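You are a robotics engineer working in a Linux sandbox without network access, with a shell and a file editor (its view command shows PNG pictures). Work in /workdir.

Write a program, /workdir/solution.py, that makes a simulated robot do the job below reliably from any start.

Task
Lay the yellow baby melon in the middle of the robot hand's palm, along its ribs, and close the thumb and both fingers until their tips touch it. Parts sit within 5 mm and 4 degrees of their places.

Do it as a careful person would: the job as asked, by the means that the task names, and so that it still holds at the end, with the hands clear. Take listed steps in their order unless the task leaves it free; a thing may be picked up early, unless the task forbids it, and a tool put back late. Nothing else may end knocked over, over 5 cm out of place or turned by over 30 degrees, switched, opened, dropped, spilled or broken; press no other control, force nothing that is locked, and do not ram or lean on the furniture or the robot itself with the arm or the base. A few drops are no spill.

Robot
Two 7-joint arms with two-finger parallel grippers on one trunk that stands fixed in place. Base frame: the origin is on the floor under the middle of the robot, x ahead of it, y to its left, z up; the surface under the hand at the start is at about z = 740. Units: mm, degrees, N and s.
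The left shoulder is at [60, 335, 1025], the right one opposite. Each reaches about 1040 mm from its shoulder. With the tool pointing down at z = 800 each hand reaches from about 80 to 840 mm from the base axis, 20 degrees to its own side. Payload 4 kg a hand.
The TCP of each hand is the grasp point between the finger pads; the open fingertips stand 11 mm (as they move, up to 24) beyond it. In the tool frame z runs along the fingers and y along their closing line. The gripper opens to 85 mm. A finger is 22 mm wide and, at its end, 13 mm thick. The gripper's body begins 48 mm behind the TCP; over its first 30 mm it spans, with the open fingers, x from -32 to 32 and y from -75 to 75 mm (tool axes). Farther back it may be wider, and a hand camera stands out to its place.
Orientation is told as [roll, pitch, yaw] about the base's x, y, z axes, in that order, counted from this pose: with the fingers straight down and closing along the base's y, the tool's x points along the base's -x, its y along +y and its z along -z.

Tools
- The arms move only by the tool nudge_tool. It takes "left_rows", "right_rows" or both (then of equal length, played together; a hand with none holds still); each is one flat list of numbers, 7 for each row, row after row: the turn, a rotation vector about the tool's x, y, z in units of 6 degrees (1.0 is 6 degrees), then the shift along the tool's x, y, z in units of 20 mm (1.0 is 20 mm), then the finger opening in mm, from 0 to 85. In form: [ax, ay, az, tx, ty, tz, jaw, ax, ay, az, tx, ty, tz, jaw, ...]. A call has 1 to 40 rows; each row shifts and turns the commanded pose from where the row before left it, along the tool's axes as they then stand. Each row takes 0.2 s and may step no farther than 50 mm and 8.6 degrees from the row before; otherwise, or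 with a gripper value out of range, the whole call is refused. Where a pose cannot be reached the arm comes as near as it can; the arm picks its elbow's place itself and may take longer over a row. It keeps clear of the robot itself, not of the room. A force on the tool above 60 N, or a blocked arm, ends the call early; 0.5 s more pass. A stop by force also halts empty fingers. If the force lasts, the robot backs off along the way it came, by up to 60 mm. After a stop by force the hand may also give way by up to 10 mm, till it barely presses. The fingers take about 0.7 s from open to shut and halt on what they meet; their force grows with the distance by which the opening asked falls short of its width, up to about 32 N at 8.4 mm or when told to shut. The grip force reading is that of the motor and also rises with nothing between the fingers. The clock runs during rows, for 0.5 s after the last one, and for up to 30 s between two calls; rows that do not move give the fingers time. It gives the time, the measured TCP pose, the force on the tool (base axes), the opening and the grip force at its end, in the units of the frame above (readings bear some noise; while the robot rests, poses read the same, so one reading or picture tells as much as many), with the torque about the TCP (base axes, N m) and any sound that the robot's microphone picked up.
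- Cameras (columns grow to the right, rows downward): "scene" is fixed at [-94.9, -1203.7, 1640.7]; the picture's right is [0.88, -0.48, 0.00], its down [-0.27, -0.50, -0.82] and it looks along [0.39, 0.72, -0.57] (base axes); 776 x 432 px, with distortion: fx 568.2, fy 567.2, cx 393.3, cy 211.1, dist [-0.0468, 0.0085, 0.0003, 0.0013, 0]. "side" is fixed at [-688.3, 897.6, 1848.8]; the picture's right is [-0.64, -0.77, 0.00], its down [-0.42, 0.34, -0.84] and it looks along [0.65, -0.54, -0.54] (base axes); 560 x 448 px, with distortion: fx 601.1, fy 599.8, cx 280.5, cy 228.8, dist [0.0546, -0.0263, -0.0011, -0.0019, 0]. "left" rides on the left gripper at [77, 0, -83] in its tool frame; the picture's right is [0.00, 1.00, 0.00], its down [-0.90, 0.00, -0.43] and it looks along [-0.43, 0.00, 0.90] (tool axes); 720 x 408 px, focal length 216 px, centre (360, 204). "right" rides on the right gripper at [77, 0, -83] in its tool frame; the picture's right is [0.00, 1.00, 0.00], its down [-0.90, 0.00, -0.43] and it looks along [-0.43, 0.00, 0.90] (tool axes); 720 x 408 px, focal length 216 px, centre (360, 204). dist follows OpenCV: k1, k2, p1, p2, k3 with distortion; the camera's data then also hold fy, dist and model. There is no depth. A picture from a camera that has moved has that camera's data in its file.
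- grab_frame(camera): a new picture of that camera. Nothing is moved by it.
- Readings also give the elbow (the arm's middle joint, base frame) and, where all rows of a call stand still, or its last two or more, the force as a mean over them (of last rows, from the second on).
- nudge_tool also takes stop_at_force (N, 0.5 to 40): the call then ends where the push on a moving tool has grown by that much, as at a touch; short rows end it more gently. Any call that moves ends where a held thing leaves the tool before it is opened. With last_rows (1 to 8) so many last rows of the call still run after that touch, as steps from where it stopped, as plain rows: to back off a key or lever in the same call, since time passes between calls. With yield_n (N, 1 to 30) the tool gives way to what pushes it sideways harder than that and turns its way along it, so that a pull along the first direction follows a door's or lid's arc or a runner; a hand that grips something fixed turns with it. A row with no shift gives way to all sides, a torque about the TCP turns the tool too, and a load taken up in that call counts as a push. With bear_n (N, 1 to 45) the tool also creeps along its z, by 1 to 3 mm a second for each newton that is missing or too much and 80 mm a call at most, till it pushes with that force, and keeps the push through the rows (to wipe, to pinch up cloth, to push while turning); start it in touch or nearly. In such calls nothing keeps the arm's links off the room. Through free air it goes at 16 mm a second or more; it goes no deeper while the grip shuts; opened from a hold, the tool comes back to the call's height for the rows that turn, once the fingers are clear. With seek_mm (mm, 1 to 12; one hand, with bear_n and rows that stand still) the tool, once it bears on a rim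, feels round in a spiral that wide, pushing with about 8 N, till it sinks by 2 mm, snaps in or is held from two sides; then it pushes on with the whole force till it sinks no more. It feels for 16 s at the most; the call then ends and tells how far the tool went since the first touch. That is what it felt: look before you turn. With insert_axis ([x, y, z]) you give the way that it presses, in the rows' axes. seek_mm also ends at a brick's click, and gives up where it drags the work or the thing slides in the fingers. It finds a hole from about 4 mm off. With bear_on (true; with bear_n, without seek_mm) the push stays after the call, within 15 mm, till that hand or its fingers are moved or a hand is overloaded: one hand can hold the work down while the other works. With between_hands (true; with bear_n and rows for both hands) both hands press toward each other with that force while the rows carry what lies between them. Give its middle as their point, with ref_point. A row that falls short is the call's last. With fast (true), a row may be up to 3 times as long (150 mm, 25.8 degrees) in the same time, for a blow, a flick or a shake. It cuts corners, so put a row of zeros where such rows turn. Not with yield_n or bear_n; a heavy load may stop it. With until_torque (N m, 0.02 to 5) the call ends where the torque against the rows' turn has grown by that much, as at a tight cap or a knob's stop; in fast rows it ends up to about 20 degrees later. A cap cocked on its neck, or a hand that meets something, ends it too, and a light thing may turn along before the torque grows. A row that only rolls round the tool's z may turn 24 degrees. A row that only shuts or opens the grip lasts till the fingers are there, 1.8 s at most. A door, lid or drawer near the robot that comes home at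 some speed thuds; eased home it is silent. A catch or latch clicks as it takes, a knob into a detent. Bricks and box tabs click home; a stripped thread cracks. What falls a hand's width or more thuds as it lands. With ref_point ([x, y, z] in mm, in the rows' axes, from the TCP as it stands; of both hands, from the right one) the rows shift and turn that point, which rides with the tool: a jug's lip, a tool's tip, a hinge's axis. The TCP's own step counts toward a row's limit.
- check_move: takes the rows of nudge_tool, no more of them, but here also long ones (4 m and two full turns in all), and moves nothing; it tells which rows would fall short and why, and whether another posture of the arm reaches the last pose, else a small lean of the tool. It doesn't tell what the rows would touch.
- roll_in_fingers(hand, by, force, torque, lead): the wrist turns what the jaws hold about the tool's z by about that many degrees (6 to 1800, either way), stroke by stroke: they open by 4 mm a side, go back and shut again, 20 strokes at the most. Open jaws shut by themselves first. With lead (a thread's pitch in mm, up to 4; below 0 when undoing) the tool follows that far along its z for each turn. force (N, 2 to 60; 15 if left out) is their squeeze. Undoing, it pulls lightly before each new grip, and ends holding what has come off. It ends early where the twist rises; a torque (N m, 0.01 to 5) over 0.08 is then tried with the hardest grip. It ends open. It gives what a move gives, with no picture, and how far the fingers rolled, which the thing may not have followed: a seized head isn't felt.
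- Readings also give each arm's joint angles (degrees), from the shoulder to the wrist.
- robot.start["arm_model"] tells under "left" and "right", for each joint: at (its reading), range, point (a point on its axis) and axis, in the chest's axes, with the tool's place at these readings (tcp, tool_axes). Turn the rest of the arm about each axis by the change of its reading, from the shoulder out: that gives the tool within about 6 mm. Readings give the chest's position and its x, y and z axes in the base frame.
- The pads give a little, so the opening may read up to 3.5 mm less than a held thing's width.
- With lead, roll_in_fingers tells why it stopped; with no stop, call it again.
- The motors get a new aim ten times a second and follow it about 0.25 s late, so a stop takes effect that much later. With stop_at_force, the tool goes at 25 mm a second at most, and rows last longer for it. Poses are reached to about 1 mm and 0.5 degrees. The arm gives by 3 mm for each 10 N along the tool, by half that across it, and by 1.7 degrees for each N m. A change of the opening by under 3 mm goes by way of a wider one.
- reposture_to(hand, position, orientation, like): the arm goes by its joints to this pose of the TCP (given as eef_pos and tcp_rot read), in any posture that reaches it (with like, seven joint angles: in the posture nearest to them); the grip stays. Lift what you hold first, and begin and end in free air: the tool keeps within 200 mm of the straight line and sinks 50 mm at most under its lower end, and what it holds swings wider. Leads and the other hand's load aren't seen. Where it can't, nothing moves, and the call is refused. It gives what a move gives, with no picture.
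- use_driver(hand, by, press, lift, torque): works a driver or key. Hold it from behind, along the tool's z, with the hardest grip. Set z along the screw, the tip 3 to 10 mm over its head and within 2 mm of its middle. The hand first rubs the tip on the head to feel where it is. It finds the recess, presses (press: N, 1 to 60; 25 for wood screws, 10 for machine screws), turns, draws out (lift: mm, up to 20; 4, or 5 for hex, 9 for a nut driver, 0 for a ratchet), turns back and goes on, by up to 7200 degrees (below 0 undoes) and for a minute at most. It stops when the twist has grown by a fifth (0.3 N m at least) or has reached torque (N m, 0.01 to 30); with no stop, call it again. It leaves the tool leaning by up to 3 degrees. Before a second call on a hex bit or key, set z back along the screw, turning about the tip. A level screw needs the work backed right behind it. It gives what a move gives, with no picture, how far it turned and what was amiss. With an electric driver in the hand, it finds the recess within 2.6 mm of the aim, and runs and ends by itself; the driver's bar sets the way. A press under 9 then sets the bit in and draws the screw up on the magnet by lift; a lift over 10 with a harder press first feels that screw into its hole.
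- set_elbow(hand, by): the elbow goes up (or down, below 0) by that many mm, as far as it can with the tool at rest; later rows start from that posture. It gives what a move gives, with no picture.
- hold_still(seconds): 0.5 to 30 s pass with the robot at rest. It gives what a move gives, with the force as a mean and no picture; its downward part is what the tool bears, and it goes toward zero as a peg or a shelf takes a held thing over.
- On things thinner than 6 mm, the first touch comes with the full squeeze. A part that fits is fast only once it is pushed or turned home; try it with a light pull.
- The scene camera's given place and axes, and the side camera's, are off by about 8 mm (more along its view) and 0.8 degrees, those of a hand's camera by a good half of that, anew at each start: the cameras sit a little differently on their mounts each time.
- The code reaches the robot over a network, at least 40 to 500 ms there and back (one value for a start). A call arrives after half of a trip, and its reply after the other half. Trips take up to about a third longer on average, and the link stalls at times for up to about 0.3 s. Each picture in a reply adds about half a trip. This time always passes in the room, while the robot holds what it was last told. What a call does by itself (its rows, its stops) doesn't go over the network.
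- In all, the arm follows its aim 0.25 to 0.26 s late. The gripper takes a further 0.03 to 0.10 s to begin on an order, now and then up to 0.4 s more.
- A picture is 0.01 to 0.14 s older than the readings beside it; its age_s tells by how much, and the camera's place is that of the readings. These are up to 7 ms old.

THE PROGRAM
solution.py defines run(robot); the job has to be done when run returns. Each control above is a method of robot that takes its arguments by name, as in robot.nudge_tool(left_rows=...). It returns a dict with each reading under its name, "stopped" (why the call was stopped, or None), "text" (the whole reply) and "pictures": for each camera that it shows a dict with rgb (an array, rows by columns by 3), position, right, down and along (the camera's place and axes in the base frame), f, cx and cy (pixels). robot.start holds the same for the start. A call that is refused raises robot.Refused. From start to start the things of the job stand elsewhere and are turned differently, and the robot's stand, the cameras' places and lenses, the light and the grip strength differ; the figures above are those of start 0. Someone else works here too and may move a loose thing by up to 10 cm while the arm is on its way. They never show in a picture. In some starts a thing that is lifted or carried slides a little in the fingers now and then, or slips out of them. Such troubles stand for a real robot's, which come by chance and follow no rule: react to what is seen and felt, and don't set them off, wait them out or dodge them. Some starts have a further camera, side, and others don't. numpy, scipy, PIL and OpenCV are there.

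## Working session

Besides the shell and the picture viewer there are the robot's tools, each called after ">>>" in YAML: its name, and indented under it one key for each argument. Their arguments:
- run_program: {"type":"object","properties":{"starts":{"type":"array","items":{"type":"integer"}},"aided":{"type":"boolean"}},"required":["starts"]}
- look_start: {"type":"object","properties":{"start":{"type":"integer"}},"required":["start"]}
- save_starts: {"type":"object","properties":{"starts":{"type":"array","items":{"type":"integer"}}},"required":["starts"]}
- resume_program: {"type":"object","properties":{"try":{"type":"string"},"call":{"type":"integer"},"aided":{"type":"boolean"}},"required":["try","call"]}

Start 0 reads:
time: 0.0
left_eef_pos: [409.0, 209.6, 1103.2]
left_tcp_rot: [0.0, 0.0, 0.0]
left_contact_force: [0.2, -0.4, 0.3]
left_torque: [-0.04, 0.0, -0.03]
left_opening: 85.4
left_finger_force: 0.0
left_joint angles: [1.9, 8.7, -20.1, 87.1, 3.0, 84.8, 157.9]
left_elbow: [120.9, 334.3, 1442.9]
right_eef_pos: [444.3, -118.0, 1096.4]
right_tcp_rot: [0.0, 0.0, -0.1]
right_contact_force: [0.0, -0.2, 0.3]
right_torque: [-0.03, 0.01, 0.0]
right_opening: 85.3
right_finger_force: 0.1
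right_joint angles: [7.2, 20.3, -32.4, 75.5, 10.7, 87.1, 141.5]
right_elbow: [205.4, -316.6, 1419.9]
chest position: [-0.1, 0.0, 1024.8]
chest axes: [[1.0, -0.0004, 0.0], [0.0004, 1.0, 0.0], [0.0, 0.0, 1.0]]
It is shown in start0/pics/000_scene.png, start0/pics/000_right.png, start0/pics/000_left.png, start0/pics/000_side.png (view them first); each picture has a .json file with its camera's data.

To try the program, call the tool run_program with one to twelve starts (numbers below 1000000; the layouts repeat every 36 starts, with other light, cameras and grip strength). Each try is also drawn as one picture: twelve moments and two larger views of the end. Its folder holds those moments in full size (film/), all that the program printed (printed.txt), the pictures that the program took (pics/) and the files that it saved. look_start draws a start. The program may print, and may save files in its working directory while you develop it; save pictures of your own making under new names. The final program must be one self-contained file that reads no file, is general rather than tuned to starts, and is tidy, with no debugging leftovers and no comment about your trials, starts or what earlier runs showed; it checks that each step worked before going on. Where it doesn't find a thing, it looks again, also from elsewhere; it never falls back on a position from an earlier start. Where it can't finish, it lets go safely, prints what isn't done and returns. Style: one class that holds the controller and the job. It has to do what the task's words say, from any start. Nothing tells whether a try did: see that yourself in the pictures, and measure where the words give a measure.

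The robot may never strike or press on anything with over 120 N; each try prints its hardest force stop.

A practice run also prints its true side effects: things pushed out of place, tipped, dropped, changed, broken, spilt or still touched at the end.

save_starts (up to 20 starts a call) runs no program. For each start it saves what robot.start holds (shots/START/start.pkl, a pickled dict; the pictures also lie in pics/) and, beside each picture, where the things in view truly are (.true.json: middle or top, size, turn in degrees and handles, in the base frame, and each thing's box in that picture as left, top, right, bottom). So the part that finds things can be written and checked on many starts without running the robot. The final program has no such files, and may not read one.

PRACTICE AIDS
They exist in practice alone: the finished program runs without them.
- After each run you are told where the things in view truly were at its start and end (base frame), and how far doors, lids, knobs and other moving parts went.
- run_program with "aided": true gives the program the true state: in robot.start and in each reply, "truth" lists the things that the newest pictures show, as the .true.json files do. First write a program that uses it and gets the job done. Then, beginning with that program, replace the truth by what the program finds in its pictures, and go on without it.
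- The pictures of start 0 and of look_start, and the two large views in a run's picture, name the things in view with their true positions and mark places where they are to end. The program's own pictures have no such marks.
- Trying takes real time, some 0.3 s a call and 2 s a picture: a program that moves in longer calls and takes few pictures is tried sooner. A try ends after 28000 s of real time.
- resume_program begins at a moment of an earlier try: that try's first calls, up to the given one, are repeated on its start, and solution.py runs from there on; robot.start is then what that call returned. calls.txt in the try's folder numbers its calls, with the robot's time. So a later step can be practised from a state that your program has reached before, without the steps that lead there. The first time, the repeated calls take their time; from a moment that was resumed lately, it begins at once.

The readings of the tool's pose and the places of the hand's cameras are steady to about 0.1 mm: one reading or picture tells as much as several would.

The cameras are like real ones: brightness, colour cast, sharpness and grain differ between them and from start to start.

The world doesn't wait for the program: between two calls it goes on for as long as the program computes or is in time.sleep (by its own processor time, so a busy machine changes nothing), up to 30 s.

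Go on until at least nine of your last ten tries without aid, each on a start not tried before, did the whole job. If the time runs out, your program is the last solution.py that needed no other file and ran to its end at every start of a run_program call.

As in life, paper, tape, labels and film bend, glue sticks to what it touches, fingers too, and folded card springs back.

```bash
cd /workdir; ls -laR . | head -60; cat start0/pics/*.json
```

```text
.:
total 16
drwxr-xr-x  4 agent agent 4096 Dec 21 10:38 .
drwxr-xr-x 22 root  root  4096 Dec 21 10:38 ..
drwxr-xr-x  2 agent agent 4096 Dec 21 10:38 pics
drwxr-xr-x  3 agent agent 4096 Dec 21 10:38 start0

./pics:
total 8
drwxr-xr-x 2 agent agent 4096 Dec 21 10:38 .
drwxr-xr-x 4 agent agent 4096 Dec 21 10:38 ..

./start0:
total 12
drwxr-xr-x 3 agent agent 4096 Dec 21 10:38 .
drwxr-xr-x 4 agent agent 4096 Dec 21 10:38 ..
drwxr-xr-x 2 agent agent 4096 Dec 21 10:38 pics

./start0/pics:
total 1388
drwxr-xr-x 2 agent agent   4096 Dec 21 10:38 .
drwxr-xr-x 3 agent agent   4096 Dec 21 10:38 ..
-rw-r--r-- 1 agent agent    191 Jan  1  1970 000_left.json
-rw-r--r-- 1 agent agent 322450 Jan  1  1970 000_left.png
-rw-r--r-- 1 agent agent    192 Jan  1  1970 000_right.json
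-rw-r--r-- 1 agent agent 327033 Jan  1  1970 000_right.png
-rw-r--r-- 1 agent agent    275 Jan  1  1970 000_scene.json
-rw-r--r-- 1 agent agent 418262 Jan  1  1970 000_scene.png
-rw-r--r-- 1 agent agent    276 Jan  1  1970 000_side.json
-rw-r--r-- 1 agent agent 323319 Jan  1  1970 000_side.png
{"position": [331.8, 208.5, 1186.2], "right": [0.0003, 1.0, 0.0011], "down": [0.9034, -0.0008, 0.429], "along": [0.429, 0.0008, -0.9034], "f": 216.1, "cx": 360.0, "cy": 204.0, "age_s": 0.033}{"position": [366.9, -117.5, 1179.2], "right": [0.0005, 1.0, 0.0013], "down": [0.9035, -0.001, 0.4285], "along": [0.4285, 0.001, -0.9035], "f": 216.1, "cx": 360.0, "cy": 204.0, "age_s": 0.023}{"position": [-94.9, -1203.7, 1640.7], "right": [0.8783, -0.4782, 0.0], "down": [-0.272, -0.4997, -0.8224], "along": [0.3932, 0.7223, -0.5689], "f": 568.2, "cx": 393.3, "cy": 211.1, "fy": 567.2, "dist": [-0.0468, 0.0085, 0.0003, 0.0013, 0], "model": "radial", "age_s": 0.059}{"position": [-688.3, 897.6, 1848.8], "right": [-0.636, -0.7717, 0.0], "down": [-0.4173, 0.3439, -0.8412], "along": [0.6491, -0.535, -0.5408], "f": 601.1, "cx": 280.5, "cy": 228.8, "fy": 599.8, "dist": [0.0546, -0.0263, -0.0011, -0.0019, 0], "model": "radial", "age_s": 0.109}
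```

View /workdir/start0/pics/000_scene.png

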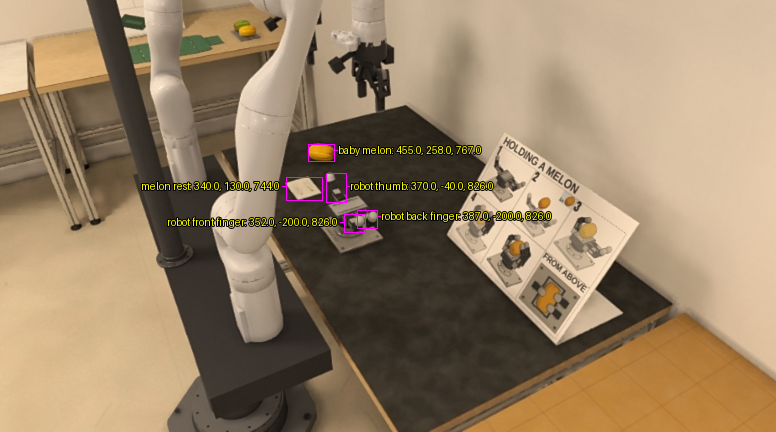

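View /workdir/start0/pics/000_right.png

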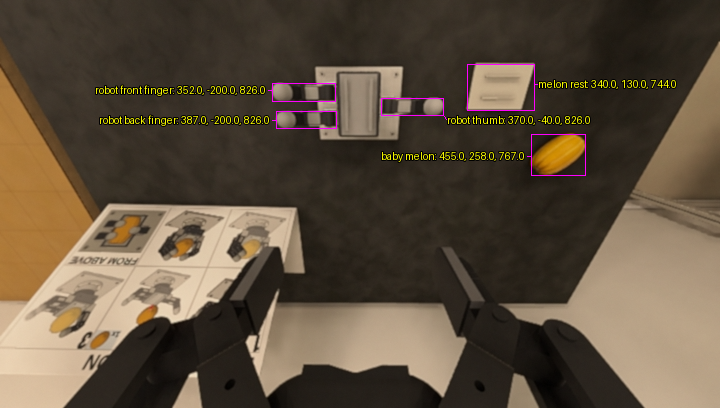

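View /workdir/start0/pics/000_left.png

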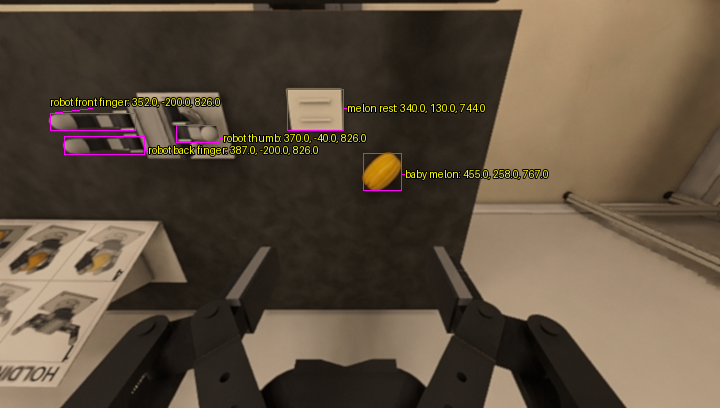

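View /workdir/start0/pics/000_side.png

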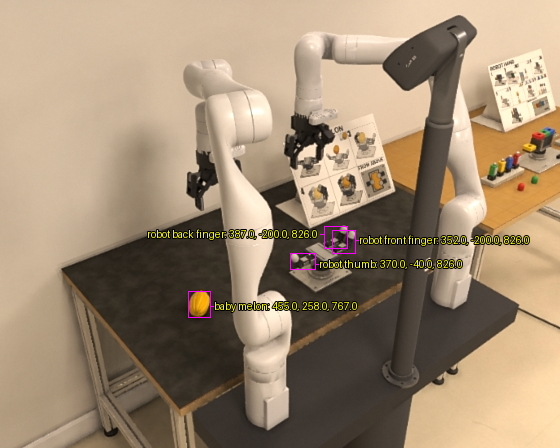

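>>> save_starts:
  starts: [0,1,2,3,4,5,6,7,8,9,10,11,12,13,14,15,16,17,18,19]

```text
shots/0: start.pkl, pics/000_scene.true.json, pics/000_right.true.json, pics/000_left.true.json, pics/000_side.true.json
shots/1: start.pkl, pics/000_scene.true.json, pics/000_right.true.json, pics/000_left.true.json, pics/000_side.true.json
shots/2: start.pkl, pics/000_scene.true.json, pics/000_right.true.json, pics/000_left.true.json, pics/000_side.true.json
shots/3: start.pkl, pics/000_scene.true.json, pics/000_right.true.json, pics/000_left.true.json, pics/000_side.true.json
shots/4: start.pkl, pics/000_scene.true.json, pics/000_right.true.json, pics/000_left.true.json, pics/000_side.true.json
shots/5: start.pkl, pics/000_scene.true.json, pics/000_right.true.json, pics/000_left.true.json, pics/000_side.true.json
shots/6: start.pkl, pics/000_scene.true.json, pics/000_right.true.json, pics/000_left.true.json, pics/000_side.true.json
shots/7: start.pkl, pics/000_scene.true.json, pics/000_right.true.json, pics/000_left.true.json, pics/000_side.true.json
shots/8: start.pkl, pics/000_scene.true.json, pics/000_right.true.json, pics/000_left.true.json, pics/000_side.true.json
shots/9: start.pkl, pics/000_scene.true.json, pics/000_right.true.json, pics/000_left.true.json, pics/000_side.true.json
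shots/10: start.pkl, pics/000_scene.true.json, pics/000_right.true.json, pics/000_left.true.json, pics/000_side.true.json
shots/11: start.pkl, pics/000_scene.true.json, pics/000_right.true.json, pics/000_left.true.json, pics/000_side.true.json
shots/12: start.pkl, pics/000_scene.true.json, pics/000_right.true.json, pics/000_left.true.json, pics/000_side.true.json
shots/13: start.pkl, pics/000_scene.true.json, pics/000_right.true.json, pics/000_left.true.json, pics/000_side.true.json
shots/14: start.pkl, pics/000_scene.true.json, pics/000_right.true.json, pics/000_left.true.json, pics/000_side.true.json
shots/15: start.pkl, pics/000_scene.true.json, pics/000_right.true.json, pics/000_left.true.json, pics/000_side.true.json
shots/16: start.pkl, pics/000_scene.true.json, pics/000_right.true.json, pics/000_left.true.json, pics/000_side.true.json
shots/17: start.pkl, pics/000_scene.true.json, pics/000_right.true.json, pics/000_left.true.json, pics/000_side.true.json
shots/18: start.pkl, pics/000_scene.true.json, pics/000_right.true.json, pics/000_left.true.json, pics/000_side.true.json
shots/19: start.pkl, pics/000_scene.true.json, pics/000_right.true.json, pics/000_left.true.json, pics/000_side.true.json
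```

>>> look_start:
  start: 1

```text
time: 0.0
left_eef_pos: [425.2, 175.7, 1112.7]
left_tcp_rot: [0.0, 0.0, 0.0]
left_contact_force: [0.1, 0.3, 0.1]
left_torque: [0.0, -0.01, 0.02]
left_opening: 85.2
left_finger_force: 0.0
left_joint angles: [-4.3, 14.3, -36.0, 80.6, 8.4, 87.8, 148.8]
left_elbow: [159.9, 345.1, 1432.1]
right_eef_pos: [507.6, -193.9, 1035.3]
right_tcp_rot: [0.0, 0.0, 0.0]
right_contact_force: [-0.2, -0.2, -0.5]
right_torque: [-0.02, -0.02, -0.01]
right_opening: 85.2
right_finger_force: 0.0
right_joint angles: [-11.0, 29.2, -46.1, 78.9, 20.9, 80.5, 145.3]
right_elbow: [256.2, -378.4, 1392.5]
chest position: [0.2, 0.0, 1024.9]
chest axes: [[1.0, -0.0004, 0.0], [0.0004, 1.0, 0.0], [0.0, 0.0, 1.0]]
pictures: runs/002_start1/pics/000_scene.png, runs/002_start1/pics/000_right.png, runs/002_start1/pics/000_left.png, runs/002_start1/pics/000_side.png
```

>>> save_starts:
  starts: [20,21,22,23,24,25,26,27,28,29,30,31,32,33,34,35]

```text
shots/20: start.pkl, pics/000_scene.true.json, pics/000_right.true.json, pics/000_left.true.json, pics/000_side.true.json
shots/21: start.pkl, pics/000_scene.true.json, pics/000_right.true.json, pics/000_left.true.json, pics/000_side.true.json
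shots/22: start.pkl, pics/000_scene.true.json, pics/000_right.true.json, pics/000_left.true.json, pics/000_side.true.json
shots/23: start.pkl, pics/000_scene.true.json, pics/000_right.true.json, pics/000_left.true.json, pics/000_side.true.json
shots/24: start.pkl, pics/000_scene.true.json, pics/000_right.true.json, pics/000_left.true.json, pics/000_side.true.json
shots/25: start.pkl, pics/000_scene.true.json, pics/000_right.true.json, pics/000_left.true.json, pics/000_side.true.json
shots/26: start.pkl, pics/000_scene.true.json, pics/000_right.true.json, pics/000_left.true.json, pics/000_side.true.json
shots/27: start.pkl, pics/000_scene.true.json, pics/000_right.true.json, pics/000_left.true.json, pics/000_side.true.json
shots/28: start.pkl, pics/000_scene.true.json, pics/000_right.true.json, pics/000_left.true.json, pics/000_side.true.json
shots/29: start.pkl, pics/000_scene.true.json, pics/000_right.true.json, pics/000_left.true.json, pics/000_side.true.json
shots/30: start.pkl, pics/000_scene.true.json, pics/000_right.true.json, pics/000_left.true.json, pics/000_side.true.json
shots/31: start.pkl, pics/000_scene.true.json, pics/000_right.true.json, pics/000_left.true.json, pics/000_side.true.json
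shots/32: start.pkl, pics/000_scene.true.json, pics/000_right.true.json, pics/000_left.true.json, pics/000_side.true.json
shots/33: start.pkl, pics/000_scene.true.json, pics/000_right.true.json, pics/000_left.true.json, pics/000_side.true.json
shots/34: start.pkl, pics/000_scene.true.json, pics/000_right.true.json, pics/000_left.true.json, pics/000_side.true.json
shots/35: start.pkl, pics/000_scene.true.json, pics/000_right.true.json, pics/000_left.true.json, pics/000_side.true.json
```

```bash
cd /workdir; cat shots/0/pics/000_right.true.json; echo; cat shots/1/pics/000_right.true.json; echo; python3 -c "
import pickle
d=pickle.load(open('shots/0/start.pkl','rb'))
for k,v in d.items():
    if k!='pictures': print(k, v)
for k,v in d['pictures'].items(): print(k,{a:(b if a!='rgb' else b.shape) for a,b in v.items()})
"; nproc; free -g; python3 -c "import cv2,scipy,numpy;print(cv2.__version__,scipy.__version__,numpy.__version__)"; pip list 2>/dev/null
```

```text
{"time_s": 0.0, "things": [{"name": "baby melon", "centre": [455.0, 258.0, 767.0], "size": [79.0, 54.0, 54.0], "yaw": -44.0, "tilt": 1, "foot_top_z": [739.0, 794.0], "box": [531, 134, 585, 175]}, {"name": "robot back finger", "centre": [387.0, -200.0, 826.0], "moves": "turns", "axis": [-1.0, 0.0, 0.0], "pivot": [387.0, -166.0, 816.0], "now": -0.0, "shut_open": [0.0, 96.0], "box": [276, 111, 336, 128]}, {"name": "robot thumb", "centre": [370.0, -40.0, 826.0], "moves": "turns", "axis": [1.0, 0.0, 0.0], "pivot": [370.0, -74.0, 816.0], "now": -0.0, "shut_open": [0.0, 96.0], "box": [381, 98, 443, 115]}, {"name": "robot front finger", "centre": [352.0, -200.0, 826.0], "moves": "turns", "axis": [-1.0, 0.0, 0.0], "pivot": [352.0, -166.0, 816.0], "now": -0.0, "shut_open": [0.0, 96.0], "box": [272, 83, 335, 101]}, {"name":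 "melon rest", "centre": [340.0, 130.0, 744.0], "size": [100.0, 72.0, 9.0], "yaw": -90.0, "tilt": 0, "foot_top_z": [740.0, 749.0], "box": [467, 64, 534, 110]}]}
{"time_s": 0.0, "things": [{"name": "baby melon", "centre": [485.0, 103.0, 767.0], "size": [79.0, 54.0, 54.0], "yaw": -32.0, "tilt": 1, "foot_top_z": [739.0, 794.0], "box": [518, 114, 580, 167]}, {"name": "robot back finger", "centre": [387.0, -150.0, 826.0], "moves": "turns", "axis": [-1.0, 0.0, 0.0], "pivot": [387.0, -116.0, 816.0], "now": -0.0, "shut_open": [0.0, 96.0], "box": [369, 44, 438, 74]}, {"name": "robot front finger", "centre": [352.0, -150.0, 826.0], "moves": "turns", "axis": [-1.0, 0.0, 0.0], "pivot": [352.0, -116.0, 816.0], "now": -0.0, "shut_open": [0.0, 96.0], "box": [370, 0, 443, 39]}, {"name": "robot thumb", "centre": [370.0, 10.0, 826.0], "moves": "turns", "axis": [1.0, 0.0, 0.0], "pivot": [370.0, -24.0, 816.0], "now": -0.0, "shut_open": [0.0, 96.0], "box": [496, 24, 606, 57]}, {"name": "leaflet", "centre": [723.0, -355.0, 873.0], "size": [420.0, 193.0, 265.0], "yaw": -89.0, "tilt": 0, "foot_top_z": [740.0, 1005.0], "box": [58, 211, 399, 408]}, {"name": "melon rest", "centre": [340.0, 180.0, 744.0], "size": [100.0, 72.0, 9.0], "yaw": -90.0, "tilt": 0, "foot_top_z": [740.0, 749.0], "box": [580, 0, 679, 63]}]}
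stopped None
text time: 0.0
left_eef_pos: [409.0, 209.6, 1103.2]
left_tcp_rot: [0.0, 0.0, 0.0]
left_contact_force: [0.2, -0.4, 0.3]
left_torque: [-0.04, 0.0, -0.03]
left_opening: 85.4
left_finger_force: 0.0
left_joint angles: [1.9, 8.7, -20.1, 87.1, 3.0, 84.8, 157.9]
left_elbow: [120.9, 334.3, 1442.9]
right_eef_pos: [444.3, -118.0, 1096.4]
right_tcp_rot: [0.0, 0.0, -0.1]
right_contact_force: [0.0, -0.2, 0.3]
right_torque: [-0.03, 0.01, 0.0]
right_opening: 85.3
right_finger_force: 0.1
right_joint angles: [7.2, 20.3, -32.4, 75.5, 10.7, 87.1, 141.5]
right_elbow: [205.4, -316.6, 1419.9]
chest position: [-0.1, 0.0, 1024.8]
chest axes: [[1.0, -0.0004, 0.0], [0.0004, 1.0, 0.0], [0.0, 0.0, 1.0]]
time 0.0
left_eef_pos [409.0, 209.6, 1103.2]
left_tcp_rot [0.0, 0.0, 0.0]
left_contact_force [0.2, -0.4, 0.3]
left_torque [-0.04, 0.0, -0.03]
left_opening 85.4
left_finger_force 0.0
left_joint angles [1.9, 8.7, -20.1, 87.1, 3.0, 84.8, 157.9]
left_elbow [120.9, 334.3, 1442.9]
right_eef_pos [444.3, -118.0, 1096.4]
right_tcp_rot [0.0, 0.0, -0.1]
right_contact_force [0.0, -0.2, 0.3]
right_torque [-0.03, 0.01, 0.0]
right_opening 85.3
right_finger_force 0.1
right_joint angles [7.2, 20.3, -32.4, 75.5, 10.7, 87.1, 141.5]
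right_elbow [205.4, -316.6, 1419.9]
chest position [-0.1, 0.0, 1024.8]
chest axes [[1.0, -0.0004, 0.0], [0.0004, 1.0, 0.0], [0.0, 0.0, 1.0]]
arm_model {'left': {'at': [1.89, 8.68, -20.12, 87.06, 2.99, 84.78, 157.94], 'range': [[-175.0, 175.0], [-126.0, 126.0], [-175.0, 175.0], [2.0, 145.0], [-175.0, 175.0], [-117.0, 117.0], [-175.0, 175.0]], 'point': [[60.0, 330.0, -128.4], [60.2, 335.4, 0.0], [92.1, 340.7, 208.0], [121.5, 333.7, 416.3], [311.5, 249.8, 397.7], [409.2, 210.0, 388.0], [409.1, 209.9, 220.6]], 'axis': [[0.0, 0.0, -1.0], [0.033, 0.9995, 0.0], [0.1509, -0.005, 0.9885], [0.3709, 0.9272, -0.0519], [0.9229, -0.3742, -0.0909], [0.3758, 0.9267, 0.0001], [0.0001, 0.0, -1.0]], 'slides': [False, False, False, False, False, False, False], 'tcp': [409.1, 209.9, 78.5], 'tool_axes': [[-1.0, 0.0003, -0.0001], [0.0003, 1.0, 0.0], [0.0001, 0.0, -1.0]]}, 'right': {'at': [7.21, 20.34, -32.38, 75.53, 10.74, 87.13, 141.49], 'range': [[-175.0, 175.0], [-126.0, 126.0], [-175.0, 175.0], [2.0, 145.0], [-175.0, 175.0], [-117.0, 117.0], [-175.0, 175.0]], 'point': [[60.0, -330.0, -128.4], [60.7, -335.3, 0.0], [134.0, -332.5, 197.3], [202.8, -318.4, 395.7], [361.8, -183.9, 386.5], [444.6, -117.9, 381.2], [444.5, -117.7, 213.7]], 'axis': [[0.0, 0.0, 1.0], [-0.1255, 0.9921, 0.0], [-0.3449, -0.0436, -0.9376], [-0.6041, 0.7748, 0.1862], [-0.7818, -0.6215, 0.05], [-0.6223, 0.7828, 0.0001], [0.0, -0.0001, 1.0]], 'slides': [False, False, False, False, False, False, False], 'tcp': [444.5, -117.7, 71.7], 'tool_axes': [[-1.0, 0.0005, 0.0], [0.0005, 1.0, 0.0001], [0.0, 0.0001, -1.0]]}}
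scene {'position': array([  -94.9, -1203.7,  1640.7]), 'right': array([ 0.8783, -0.4782,  0.    ]), 'down': array([-0.272 , -0.4997, -0.8224]), 'along': array([ 0.3932,  0.7223, -0.5689]), 'f': 568.2, 'cx': 393.3, 'cy': 211.1, 'fy': 567.2, 'dist': array([-0.0468,  0.0085,  0.0003,  0.0013,  0.    ]), 'model': 'radial', 'age_s': 0.059, 'rgb': (432, 776, 3)}
right {'position': array([ 366.9, -117.5, 1179.2]), 'right': array([5.0e-04, 1.0e+00, 1.3e-03]), 'down': array([ 0.9035, -0.001 ,  0.4285]), 'along': array([ 0.4285,  0.001 , -0.9035]), 'f': 216.1, 'cx': 360.0, 'cy': 204.0, 'age_s': 0.023, 'rgb': (408, 720, 3)}
left {'position': array([ 331.8,  208.5, 1186.2]), 'right': array([3.0e-04, 1.0e+00, 1.1e-03]), 'down': array([ 9.034e-01, -8.000e-04,  4.290e-01]), 'along': array([ 4.290e-01,  8.000e-04, -9.034e-01]), 'f': 216.1, 'cx': 360.0, 'cy': 204.0, 'age_s': 0.033, 'rgb': (408, 720, 3)}
side {'position': array([-688.3,  897.6, 1848.8]), 'right': array([-0.636 , -0.7717,  0.    ]), 'down': array([-0.4173,  0.3439, -0.8412]), 'along': array([ 0.6491, -0.535 , -0.5408]), 'f': 601.1, 'cx': 280.5, 'cy': 228.8, 'fy': 599.8, 'dist': array([ 0.0546, -0.0263, -0.0011, -0.0019,  0.    ]), 'model': 'radial', 'age_s': 0.109, 'rgb': (448, 560, 3)}
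2
               total        used        free      shared  buff/cache   available
Mem:               3           0           3           0           0           3
Swap:              0           0           0
4.12.0 1.16.1 2.3.5
```

View /workdir/runs/002_start1/pics/000_scene.png

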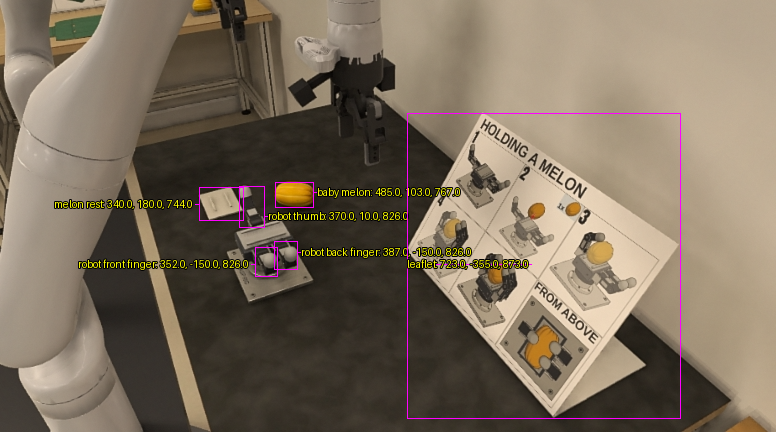

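View /workdir/runs/002_start1/pics/000_right.png

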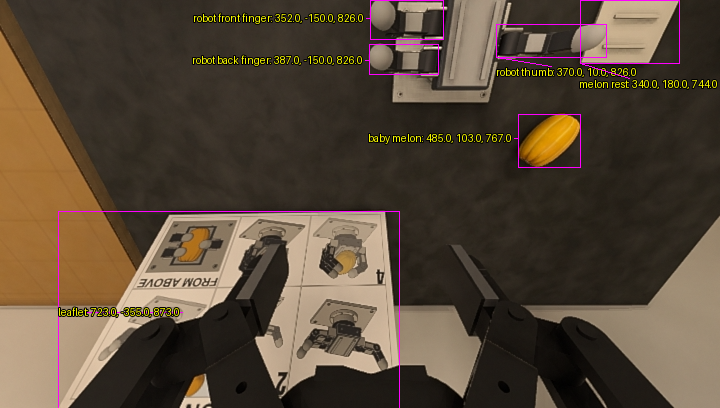

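```bash
cd /workdir; cat > tab.py <<'E'
import json,glob,pickle
for s in range(36):
    th={}
    for f in glob.glob(f'shots/{s}/pics/*.true.json'):
        for t in json.load(open(f))['things']: th[t['name']]=t
    d=pickle.load(open(f'shots/{s}/start.pkl','rb'))
    m=th.get('baby melon',{}); t=th.get('robot thumb',{}); f=th.get('robot front finger',{}); b=th.get('robot back finger',{}); r=th.get('melon rest',{}); l=th.get('leaflet',{})
    print(s,'M',m.get('centre'),m.get('size'),m.get('yaw'),m.get('tilt'),'T',t.get('pivot'),t.get('axis'),t.get('now'),'F',f.get('pivot'),f.get('now'),'B',b.get('pivot'),b.get('now'),'R',r.get('centre'),r.get('yaw'),'L',l.get('centre'),l.get('yaw'), [k for k in th if k not in('baby melon','robot thumb','robot front finger','robot back finger','melon rest','leaflet')],list(d['pictures']))
    print('    ',d['left_eef_pos'],d['left_tcp_rot'],d['right_eef_pos'],d['right_tcp_rot'],d['chest position'])
E
python3 tab.py
```

```text
0 M [455.0, 258.0, 767.0] [79.0, 54.0, 54.0] -44.0 1 T [370.0, -74.0, 816.0] [1.0, 0.0, 0.0] -0.0 F [352.0, -166.0, 816.0] -0.0 B [387.0, -166.0, 816.0] -0.0 R [340.0, 130.0, 744.0] -90.0 L None None [] ['scene', 'right', 'left', 'side']
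     [409.0, 209.6, 1103.2] [0.0, 0.0, 0.0] [444.3, -118.0, 1096.4] [0.0, 0.0, -0.1] [-0.1, 0.0, 1024.8]
1 M [485.0, 103.0, 767.0] [79.0, 54.0, 54.0] -32.0 1 T [370.0, -24.0, 816.0] [1.0, 0.0, 0.0] -0.0 F [352.0, -116.0, 816.0] -0.0 B [387.0, -116.0, 816.0] -0.0 R [340.0, 180.0, 744.0] -90.0 L [723.0, -355.0, 873.0] -89.0 [] ['scene', 'right', 'left', 'side']
     [425.2, 175.7, 1112.7] [0.0, 0.0, 0.0] [507.6, -193.9, 1035.3] [0.0, 0.0, 0.0] [0.2, 0.0, 1024.9]
2 M [251.0, 56.0, 767.0] [79.0, 54.0, 54.0] -112.0 1 T [370.0, -74.0, 816.0] [1.0, 0.0, 0.0] -0.0 F [352.0, -166.0, 816.0] -0.0 B [387.0, -166.0, 816.0] -0.0 R [340.0, 130.0, 744.0] -90.0 L [701.0, -376.0, 873.0] -100.0 [] ['scene', 'right', 'left', 'side']
     [436.5, 144.6, 1066.2] [0.0, 0.0, 0.0] [459.8, -289.8, 1061.3] [0.0, 0.0, -0.1] [-0.0, -0.1, 1024.7]
3 M [439.0, 185.0, 767.0] [79.0, 54.0, 54.0] 69.0 1 T [370.0, -74.0, 816.0] [1.0, 0.0, 0.0] -0.0 F [352.0, -166.0, 816.0] -0.0 B [387.0, -166.0, 816.0] -0.0 R [340.0, 130.0, 744.0] -90.0 L [650.0, -273.0, 873.0] -70.0 [] ['scene', 'right', 'left', 'side']
     [419.1, 189.3, 1082.3] [-0.1, -0.1, 0.0] [440.8, -131.6, 1113.5] [0.0, 0.0, -0.1] [0.0, 0.1, 1025.0]
4 M [246.0, 12.0, 767.0] [79.0, 54.0, 54.0] 83.0 1 T [370.0, -124.0, 816.0] [1.0, 0.0, 0.0] -0.0 F [352.0, -216.0, 816.0] -0.0 B [387.0, -216.0, 816.0] -0.0 R [340.0, 80.0, 744.0] -90.0 L [681.0, -428.0, 873.0] -103.0 [] ['scene', 'right', 'left', 'side']
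     [374.9, 31.3, 1045.4] [0.0, 0.0, -0.1] [420.7, -344.6, 1123.8] [0.0, -0.1, -0.1] [0.1, 0.0, 1024.8]
5 M [274.0, 30.0, 767.0] [79.0, 54.0, 54.0] -131.0 36 T [370.0, -124.0, 816.0] [1.0, 0.0, 0.0] -0.0 F [352.0, -216.0, 816.0] -0.0 B [387.0, -216.0, 816.0] -0.0 R [340.0, 80.0, 744.0] -90.0 L [712.0, -428.0, 873.0] -107.0 [] ['scene', 'right', 'left', 'side']
     [450.0, 94.3, 1077.5] [0.0, 0.0, 0.0] [422.5, -342.4, 1098.7] [0.0, -0.1, -0.1] [0.2, -0.1, 1024.8]
6 M [390.0, -74.0, 767.0] [79.0, 54.0, 54.0] 74.0 1 T [470.0, -174.0, 816.0] [1.0, 0.0, 0.0] -0.0 F [452.0, -266.0, 816.0] -0.0 B [487.0, -266.0, 816.0] -0.0 R [440.0, 30.0, 744.0] -90.0 L [726.0, -384.0, 873.0] -75.0 [] ['scene', 'right', 'left', 'side']
     [376.1, -6.9, 1020.5] [0.0, 0.0, 0.0] [453.6, -452.9, 1087.1] [0.0, -0.1, 0.0] [0.1, -0.0, 1024.7]
7 M [251.0, 206.0, 767.0] [79.0, 54.0, 54.0] 78.0 1 T [370.0, -24.0, 816.0] [1.0, 0.0, 0.0] -0.0 F [352.0, -116.0, 816.0] -0.0 B [387.0, -116.0, 816.0] -0.0 R [340.0, 180.0, 744.0] -90.0 L [647.0, -315.0, 873.0] -88.0 [] ['scene', 'right', 'left', 'side']
     [455.8, 295.8, 1057.8] [0.0, 0.0, 0.0] [443.1, -122.7, 1049.5] [0.0, 0.0, 0.0] [-0.2, 0.1, 1024.7]
8 M [369.0, -43.0, 767.0] [79.0, 54.0, 54.0] 118.0 1 T [470.0, -174.0, 816.0] [1.0, 0.0, 0.0] -0.0 F [452.0, -266.0, 816.0] -0.0 B [487.0, -266.0, 816.0] -0.0 R [440.0, 30.0, 744.0] -90.0 L [788.0, -522.0, 873.0] -90.0 [] ['scene', 'right', 'left', 'side']
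     [542.4, 30.8, 1096.0] [-0.1, 0.1, 0.1] [441.7, -458.0, 1079.4] [0.0, -0.1, 0.0] [0.1, 0.1, 1024.7]
9 M [556.0, 148.0, 767.0] [79.0, 54.0, 54.0] 44.0 1 T [470.0, -24.0, 816.0] [1.0, 0.0, 0.0] -0.0 F [452.0, -116.0, 816.0] -0.0 B [487.0, -116.0, 816.0] -0.0 R [440.0, 180.0, 744.0] -90.0 L None None [] ['scene', 'right', 'left', 'side']
     [401.4, 224.1, 1115.8] [0.0, 0.0, -0.1] [448.4, -103.0, 1049.1] [0.0, 0.0, 0.0] [-0.0, 0.1, 1024.7]
10 M [584.0, 88.0, 767.0] [79.0, 54.0, 54.0] -9.0 1 T [470.0, -24.0, 816.0] [1.0, 0.0, 0.0] -0.0 F [452.0, -116.0, 816.0] -0.0 B [487.0, -116.0, 816.0] -0.0 R [440.0, 180.0, 744.0] -90.0 L [776.0, -337.0, 873.0] -97.0 [] ['scene', 'right', 'left', 'side']
     [421.3, 184.2, 1068.4] [0.0, 0.0, 0.0] [484.5, -246.0, 1036.8] [0.0, 0.0, 0.0] [0.0, 0.0, 1024.9]
11 M [514.0, 126.0, 767.0] [79.0, 54.0, 54.0] 65.0 1 T [420.0, -24.0, 816.0] [1.0, 0.0, 0.0] -0.0 F [402.0, -116.0, 816.0] -0.0 B [437.0, -116.0, 816.0] -0.0 R [390.0, 180.0, 744.0] -90.0 L None None [] ['scene', 'right', 'left', 'side']
     [425.7, 173.4, 1091.6] [0.0, 0.0, 0.0] [437.9, -140.5, 1086.9] [0.0, 0.0, -0.1] [-0.0, -0.1, 1024.8]
12 M [489.0, 31.0, 767.0] [79.0, 54.0, 54.0] -162.0 1 T [370.0, -74.0, 816.0] [1.0, 0.0, 0.0] -0.0 F [353.0, -166.0, 816.0] -0.0 B [388.0, -166.0, 816.0] -0.0 R [340.0, 130.0, 744.0] -90.0 L [598.0, -474.0, 873.0] -93.0 [] ['scene', 'right', 'left', 'side']
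     [433.5, 153.6, 1114.0] [0.0, 0.0, 0.0] [417.9, -191.9, 1070.2] [0.1, -0.1, 0.0] [0.3, 0.2, 1024.7]
13 M [381.0, -76.0, 767.0] [79.0, 54.0, 54.0] -179.0 1 T [370.0, -174.0, 816.0] [1.0, 0.0, 0.0] -0.0 F [353.0, -266.0, 816.0] -0.0 B [388.0, -266.0, 816.0] -0.0 R [340.0, 30.0, 744.0] -90.0 L [636.0, -401.0, 873.0] -94.0 [] ['scene', 'right', 'left', 'side']
     [540.4, 54.9, 1118.6] [0.0, 0.0, 0.0] [427.1, -431.6, 1119.5] [0.0, 0.0, 0.0] [0.1, -0.1, 1024.9]
14 M [447.0, 114.0, 767.0] [79.0, 54.0, 54.0] 165.0 1 T [370.0, -74.0, 816.0] [1.0, 0.0, 0.0] -0.0 F [352.0, -166.0, 816.0] -0.0 B [387.0, -166.0, 816.0] -0.0 R [340.0, 130.0, 744.0] -90.0 L [740.0, -370.0, 873.0] -94.0 [] ['scene', 'right', 'left', 'side']
     [424.2, 177.5, 1099.0] [0.0, 0.0, 0.0] [493.7, -227.5, 1048.1] [0.0, -0.1, -0.1] [0.2, 0.1, 1024.9]
15 M [306.0, 176.0, 767.0] [79.0, 54.0, 54.0] -17.0 1 T [420.0, -74.0, 816.0] [1.0, 0.0, 0.0] -0.0 F [403.0, -166.0, 816.0] -0.0 B [438.0, -166.0, 816.0] -0.0 R [390.0, 130.0, 744.0] -90.0 L None None [] ['scene', 'right', 'left', 'side']
     [459.8, 290.4, 1084.3] [0.0, -0.1, 0.1] [422.3, -182.1, 1111.4] [0.1, -0.1, 0.0] [-0.0, -0.1, 1024.8]
16 M [455.0, 34.0, 767.0] [79.0, 54.0, 54.0] -65.0 1 T [370.0, -124.0, 816.0] [1.0, 0.0, 0.0] -0.0 F [352.0, -216.0, 816.0] -0.0 B [387.0, -216.0, 816.0] -0.0 R [340.0, 80.0, 744.0] -90.0 L [603.0, -345.0, 873.0] -81.0 [] ['scene', 'right', 'left', 'side']
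     [451.7, 85.3, 1060.2] [0.0, 0.0, 0.0] [456.5, -294.9, 1082.5] [0.0, -0.1, -0.1] [-0.0, 0.1, 1024.7]
17 M [487.0, 218.0, 767.0] [79.0, 54.0, 54.0] -29.0 69 T [420.0, -74.0, 816.0] [1.0, 0.0, 0.0] -0.0 F [402.0, -166.0, 816.0] -0.0 B [437.0, -166.0, 816.0] -0.0 R [361.0, 122.0, 744.0] -63.0 L [633.0, -382.0, 873.0] -97.0 [] ['scene', 'right', 'left', 'side']
     [425.6, 174.1, 1102.2] [0.0, 0.0, 0.0] [500.7, -211.9, 1054.4] [0.0, -0.1, -0.1] [-0.1, 0.1, 1024.8]
18 M [336.0, 135.0, 767.0] [79.0, 54.0, 54.0] -95.0 1 T [420.0, 26.0, 816.0] [1.0, 0.0, 0.0] -0.0 F [403.0, -66.0, 816.0] -0.0 B [438.0, -66.0, 816.0] -0.0 R [390.0, 230.0, 744.0] -90.0 L [749.0, -283.0, 873.0] -108.0 [] ['scene', 'right', 'left', 'side']
     [453.4, 299.6, 1101.7] [0.0, 0.0, 0.0] [440.3, -132.1, 1063.6] [0.0, 0.0, 0.0] [-0.0, -0.1, 1024.7]
19 M [332.0, 118.0, 767.0] [79.0, 54.0, 54.0] -2.0 1 T [370.0, 26.0, 816.0] [1.0, 0.0, 0.0] -0.0 F [352.0, -66.0, 816.0] -0.0 B [387.0, -66.0, 816.0] -0.0 R [340.0, 230.0, 744.0] -90.0 L [617.0, -357.0, 873.0] -93.0 [] ['scene', 'right', 'left', 'side']
     [475.9, 262.4, 1016.9] [0.0, 0.0, 0.0] [518.2, -163.7, 1041.2] [0.0, 0.0, 0.0] [0.0, -0.0, 1025.0]
20 M [554.0, 270.0, 767.0] [79.0, 54.0, 54.0] 1.0 1 T [470.0, -24.0, 816.0] [1.0, 0.0, 0.0] -0.0 F [452.0, -116.0, 816.0] -0.0 B [487.0, -116.0, 816.0] -0.0 R [440.0, 180.0, 744.0] -90.0 L None None [] ['scene', 'right', 'left', 'side']
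     [475.8, 262.4, 1057.2] [0.0, 0.0, 0.0] [446.1, -112.0, 1064.7] [0.0, 0.0, -0.1] [-0.0, 0.1, 1024.9]
21 M [274.0, 214.0, 767.0] [79.0, 54.0, 54.0] -122.0 1 T [370.0, -24.0, 816.0] [1.0, 0.0, 0.0] -0.0 F [352.0, -116.0, 816.0] -0.0 B [387.0, -116.0, 816.0] -0.0 R [340.0, 180.0, 744.0] -90.0 L [639.0, -389.0, 873.0] -96.0 [] ['scene', 'right', 'left', 'side']
     [423.7, 341.0, 1117.6] [0.0, -0.1, 0.0] [443.9, -119.0, 1090.4] [0.0, 0.0, 0.0] [-0.1, -0.0, 1025.0]
22 M [480.0, 174.0, 767.0] [79.0, 54.0, 54.0] 52.0 1 T [420.0, -124.0, 816.0] [1.0, 0.0, 0.0] -0.0 F [402.0, -216.0, 816.0] -0.0 B [437.0, -216.0, 816.0] -0.0 R [390.0, 80.0, 744.0] -90.0 L [639.0, -422.0, 873.0] -69.0 [] ['scene', 'right', 'left', 'side']
     [505.5, 199.4, 1044.3] [0.0, 0.0, 0.0] [494.4, -225.5, 1043.9] [0.0, -0.1, -0.1] [-0.0, 0.1, 1024.8]
23 M [408.0, 260.0, 767.0] [79.0, 54.0, 54.0] 140.0 1 T [420.0, -74.0, 816.0] [1.0, 0.0, 0.0] -0.0 F [402.0, -166.0, 816.0] -0.0 B [437.0, -166.0, 816.0] -0.0 R [390.0, 130.0, 744.0] -90.0 L None None [] ['scene', 'right', 'left', 'side']
     [474.4, 265.4, 1037.7] [0.0, 0.0, 0.0] [451.6, -86.1, 1032.3] [0.0, 0.0, 0.0] [-0.0, 0.0, 1024.7]
24 M [468.0, 21.0, 766.0] [79.0, 54.0, 54.0] 84.0 136 T [370.0, -74.0, 816.0] [1.0, 0.0, 0.0] -0.0 F [352.0, -166.0, 816.0] -0.0 B [387.0, -166.0, 816.0] -0.0 R [316.0, 45.0, 744.0] -87.0 L [607.0, -377.0, 873.0] -83.0 [] ['scene', 'right', 'left', 'side']
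     [433.5, 152.9, 1105.4] [0.0, 0.0, 0.0] [453.6, -299.5, 1103.8] [0.0, -0.1, -0.1] [-0.1, 0.1, 1024.9]
25 M [335.0, 67.0, 767.0] [79.0, 54.0, 54.0] -68.0 1 T [420.0, -74.0, 816.0] [1.0, 0.0, 0.0] -0.0 F [402.0, -166.0, 816.0] -0.0 B [437.0, -166.0, 816.0] -0.0 R [390.0, 130.0, 744.0] -90.0 L [715.0, -301.0, 873.0] -93.0 [] ['scene', 'right', 'left', 'side']
     [506.0, 197.6, 1049.2] [0.0, 0.0, 0.0] [501.1, -210.2, 1017.5] [0.0, 0.0, 0.0] [-0.1, -0.0, 1024.7]
26 M [330.0, 124.0, 767.0] [79.0, 54.0, 54.0] -14.0 7 T [420.0, -124.0, 816.0] [1.0, 0.0, 0.0] -0.0 F [402.0, -216.0, 816.0] -0.0 B [437.0, -216.0, 816.0] -0.0 R [390.0, 80.0, 744.0] -90.0 L [725.0, -326.0, 873.0] -84.0 [] ['scene', 'right', 'left', 'side']
     [434.1, 151.2, 1065.0] [0.0, 0.0, 0.0] [398.4, -229.6, 1120.5] [0.0, -0.1, 0.0] [0.0, 0.1, 1024.8]
27 M [259.0, 143.0, 767.0] [79.0, 54.0, 54.0] -97.0 1 T [370.0, -74.0, 816.0] [1.0, 0.0, 0.0] -0.0 F [352.0, -166.0, 816.0] -0.0 B [387.0, -166.0, 816.0] -0.0 R [340.0, 130.0, 744.0] -90.0 L None None [] ['scene', 'right', 'left', 'side']
     [495.5, 223.1, 1056.8] [0.0, 0.0, -0.1] [437.2, -143.0, 1112.1] [0.0, 0.0, 0.0] [0.1, -0.1, 1024.8]
28 M [300.0, 162.0, 767.0] [79.0, 54.0, 54.0] -97.0 1 T [420.0, -124.0, 816.0] [1.0, 0.0, 0.0] -0.0 F [403.0, -216.0, 816.0] -0.0 B [438.0, -216.0, 816.0] -0.0 R [390.0, 80.0, 744.0] -90.0 L [623.0, -364.0, 873.0] -79.0 [] ['scene', 'right', 'left', 'side']
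     [430.7, 160.9, 1098.7] [0.0, 0.0, 0.0] [418.7, -190.4, 1085.5] [0.1, -0.1, 0.0] [-0.0, -0.0, 1024.6]
29 M [566.0, 19.0, 767.0] [79.0, 54.0, 54.0] -27.0 1 T [470.0, -124.0, 816.0] [1.0, 0.0, 0.0] -0.0 F [452.0, -216.0, 816.0] -0.0 B [487.0, -216.0, 816.0] -0.0 R [440.0, 80.0, 744.0] -90.0 L [724.0, -320.0, 873.0] -110.0 [] ['scene', 'right', 'left', 'side']
     [436.0, 146.3, 1086.4] [0.0, 0.0, 0.0] [437.6, -321.9, 1116.7] [0.0, 0.0, -0.1] [-0.0, 0.0, 1024.7]
30 M [356.0, 114.0, 767.0] [79.0, 54.0, 54.0] -110.0 1 T [420.0, 26.0, 816.0] [1.0, 0.0, 0.0] -0.0 F [402.0, -66.0, 816.0] -0.0 B [437.0, -66.0, 816.0] -0.0 R [390.0, 230.0, 744.0] -90.0 L [703.0, -161.0, 873.0] -72.0 [] ['scene', 'right', 'left', 'side']
     [410.4, 207.5, 1101.3] [0.0, 0.0, 0.0] [526.8, -133.1, 1018.7] [0.0, 0.0, 0.0] [0.1, 0.1, 1024.8]
31 M [486.0, 306.0, 767.0] [79.0, 54.0, 54.0] 66.0 1 T [420.0, 26.0, 816.0] [1.0, 0.0, 0.0] -0.0 F [403.0, -66.0, 816.0] -0.0 B [438.0, -66.0, 816.0] -0.0 R [390.0, 230.0, 744.0] -90.0 L None None [] ['scene', 'right', 'left', 'side']
     [442.2, 444.7, 1086.9] [0.0, 0.0, 0.0] [376.0, -11.7, 1122.4] [0.0, 0.0, 0.0] [0.0, 0.0, 1024.9]
32 M [427.0, 160.0, 766.0] [79.0, 54.0, 54.0] 148.0 136 T [420.0, -24.0, 816.0] [1.0, 0.0, 0.0] -0.0 F [402.0, -116.0, 816.0] -0.0 B [437.0, -116.0, 816.0] -0.0 R [325.0, 82.0, 744.0] -88.0 L [626.0, -223.0, 873.0] -96.0 [] ['scene', 'right', 'left', 'side']
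     [434.2, 151.2, 1068.2] [0.0, 0.0, 0.0] [414.1, -199.6, 1083.6] [0.0, 0.0, 0.0] [0.1, -0.1, 1024.7]
33 M [501.0, 95.0, 767.0] [79.0, 54.0, 54.0] -56.0 1 T [370.0, -124.0, 816.0] [1.0, 0.0, 0.0] -0.0 F [352.0, -216.0, 816.0] -0.0 B [387.0, -216.0, 816.0] -0.0 R [340.0, 80.0, 744.0] -90.0 L [620.0, -469.0, 873.0] -103.0 [] ['scene', 'right', 'left', 'side']
     [507.0, 195.9, 1033.2] [0.0, 0.0, 0.0] [472.2, -268.6, 1036.0] [0.0, 0.0, 0.0] [0.0, 0.1, 1024.7]
34 M [629.0, 39.0, 767.0] [79.0, 54.0, 54.0] -128.0 1 T [470.0, -74.0, 816.0] [1.0, 0.0, 0.0] -0.0 F [452.0, -166.0, 816.0] -0.0 B [487.0, -166.0, 816.0] -0.0 R [440.0, 130.0, 744.0] -90.0 L [726.0, -297.0, 873.0] -72.0 [] ['scene', 'right', 'left', 'side']
     [431.3, 159.3, 1123.6] [0.0, 0.0, 0.0] [426.5, -172.0, 1117.8] [0.1, -0.1, -0.1] [-0.0, 0.0, 1024.8]
35 M [672.0, 35.0, 766.0] [79.0, 54.0, 54.0] 49.0 159 T [470.0, -74.0, 816.0] [1.0, 0.0, 0.0] -0.0 F [452.0, -166.0, 816.0] -0.0 B [487.0, -166.0, 816.0] -0.0 R [567.0, 82.0, 744.0] -78.0 L None None [] ['scene', 'right', 'left', 'side']
     [435.1, 148.1, 1123.6] [0.0, 0.0, 0.0] [431.6, -158.9, 1100.8] [0.1, -0.1, -0.1] [0.1, -0.1, 1024.8]
```

```bash
cd /workdir; mkdir -p v; cat > mont.py <<'E'
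import cv2,numpy as np,pickle,sys
def mont(ims,cols):
    h=max(i.shape[0] for i in ims); w=max(i.shape[1] for i in ims)
    rows=(len(ims)+cols-1)//cols
    M=np.zeros((rows*h,cols*w,3),np.uint8)
    for k,i in enumerate(ims):
        M[(k//cols)*h:(k//cols)*h+i.shape[0],(k%cols)*w:(k%cols)*w+i.shape[1]]=i
    return M
if __name__=='__main__':
    for cam in ('left','right','scene'):
        ims=[]
        for s in range(36):
            d=pickle.load(open(f'shots/{s}/start.pkl','rb'))
            i=cv2.resize(d['pictures'][cam]['rgb'][:,:,::-1],(360,204),interpolation=cv2.INTER_AREA).copy()
            cv2.putText(i,str(s),(5,20),0,0.7,(0,255,0),2)
            ims.append(i)
        cv2.imwrite(f'v/m_{cam}.png',mont(ims,5))
    d=pickle.load(open(f'shots/1/start.pkl','rb'))
    cv2.imwrite('v/leaf.png',cv2.resize(d['pictures']['scene']['rgb'][100:430,400:700,::-1],None,fx=4,fy=4,interpolation=cv2.INTER_CUBIC))
E
python3 mont.py
```

```text
(no output)
```

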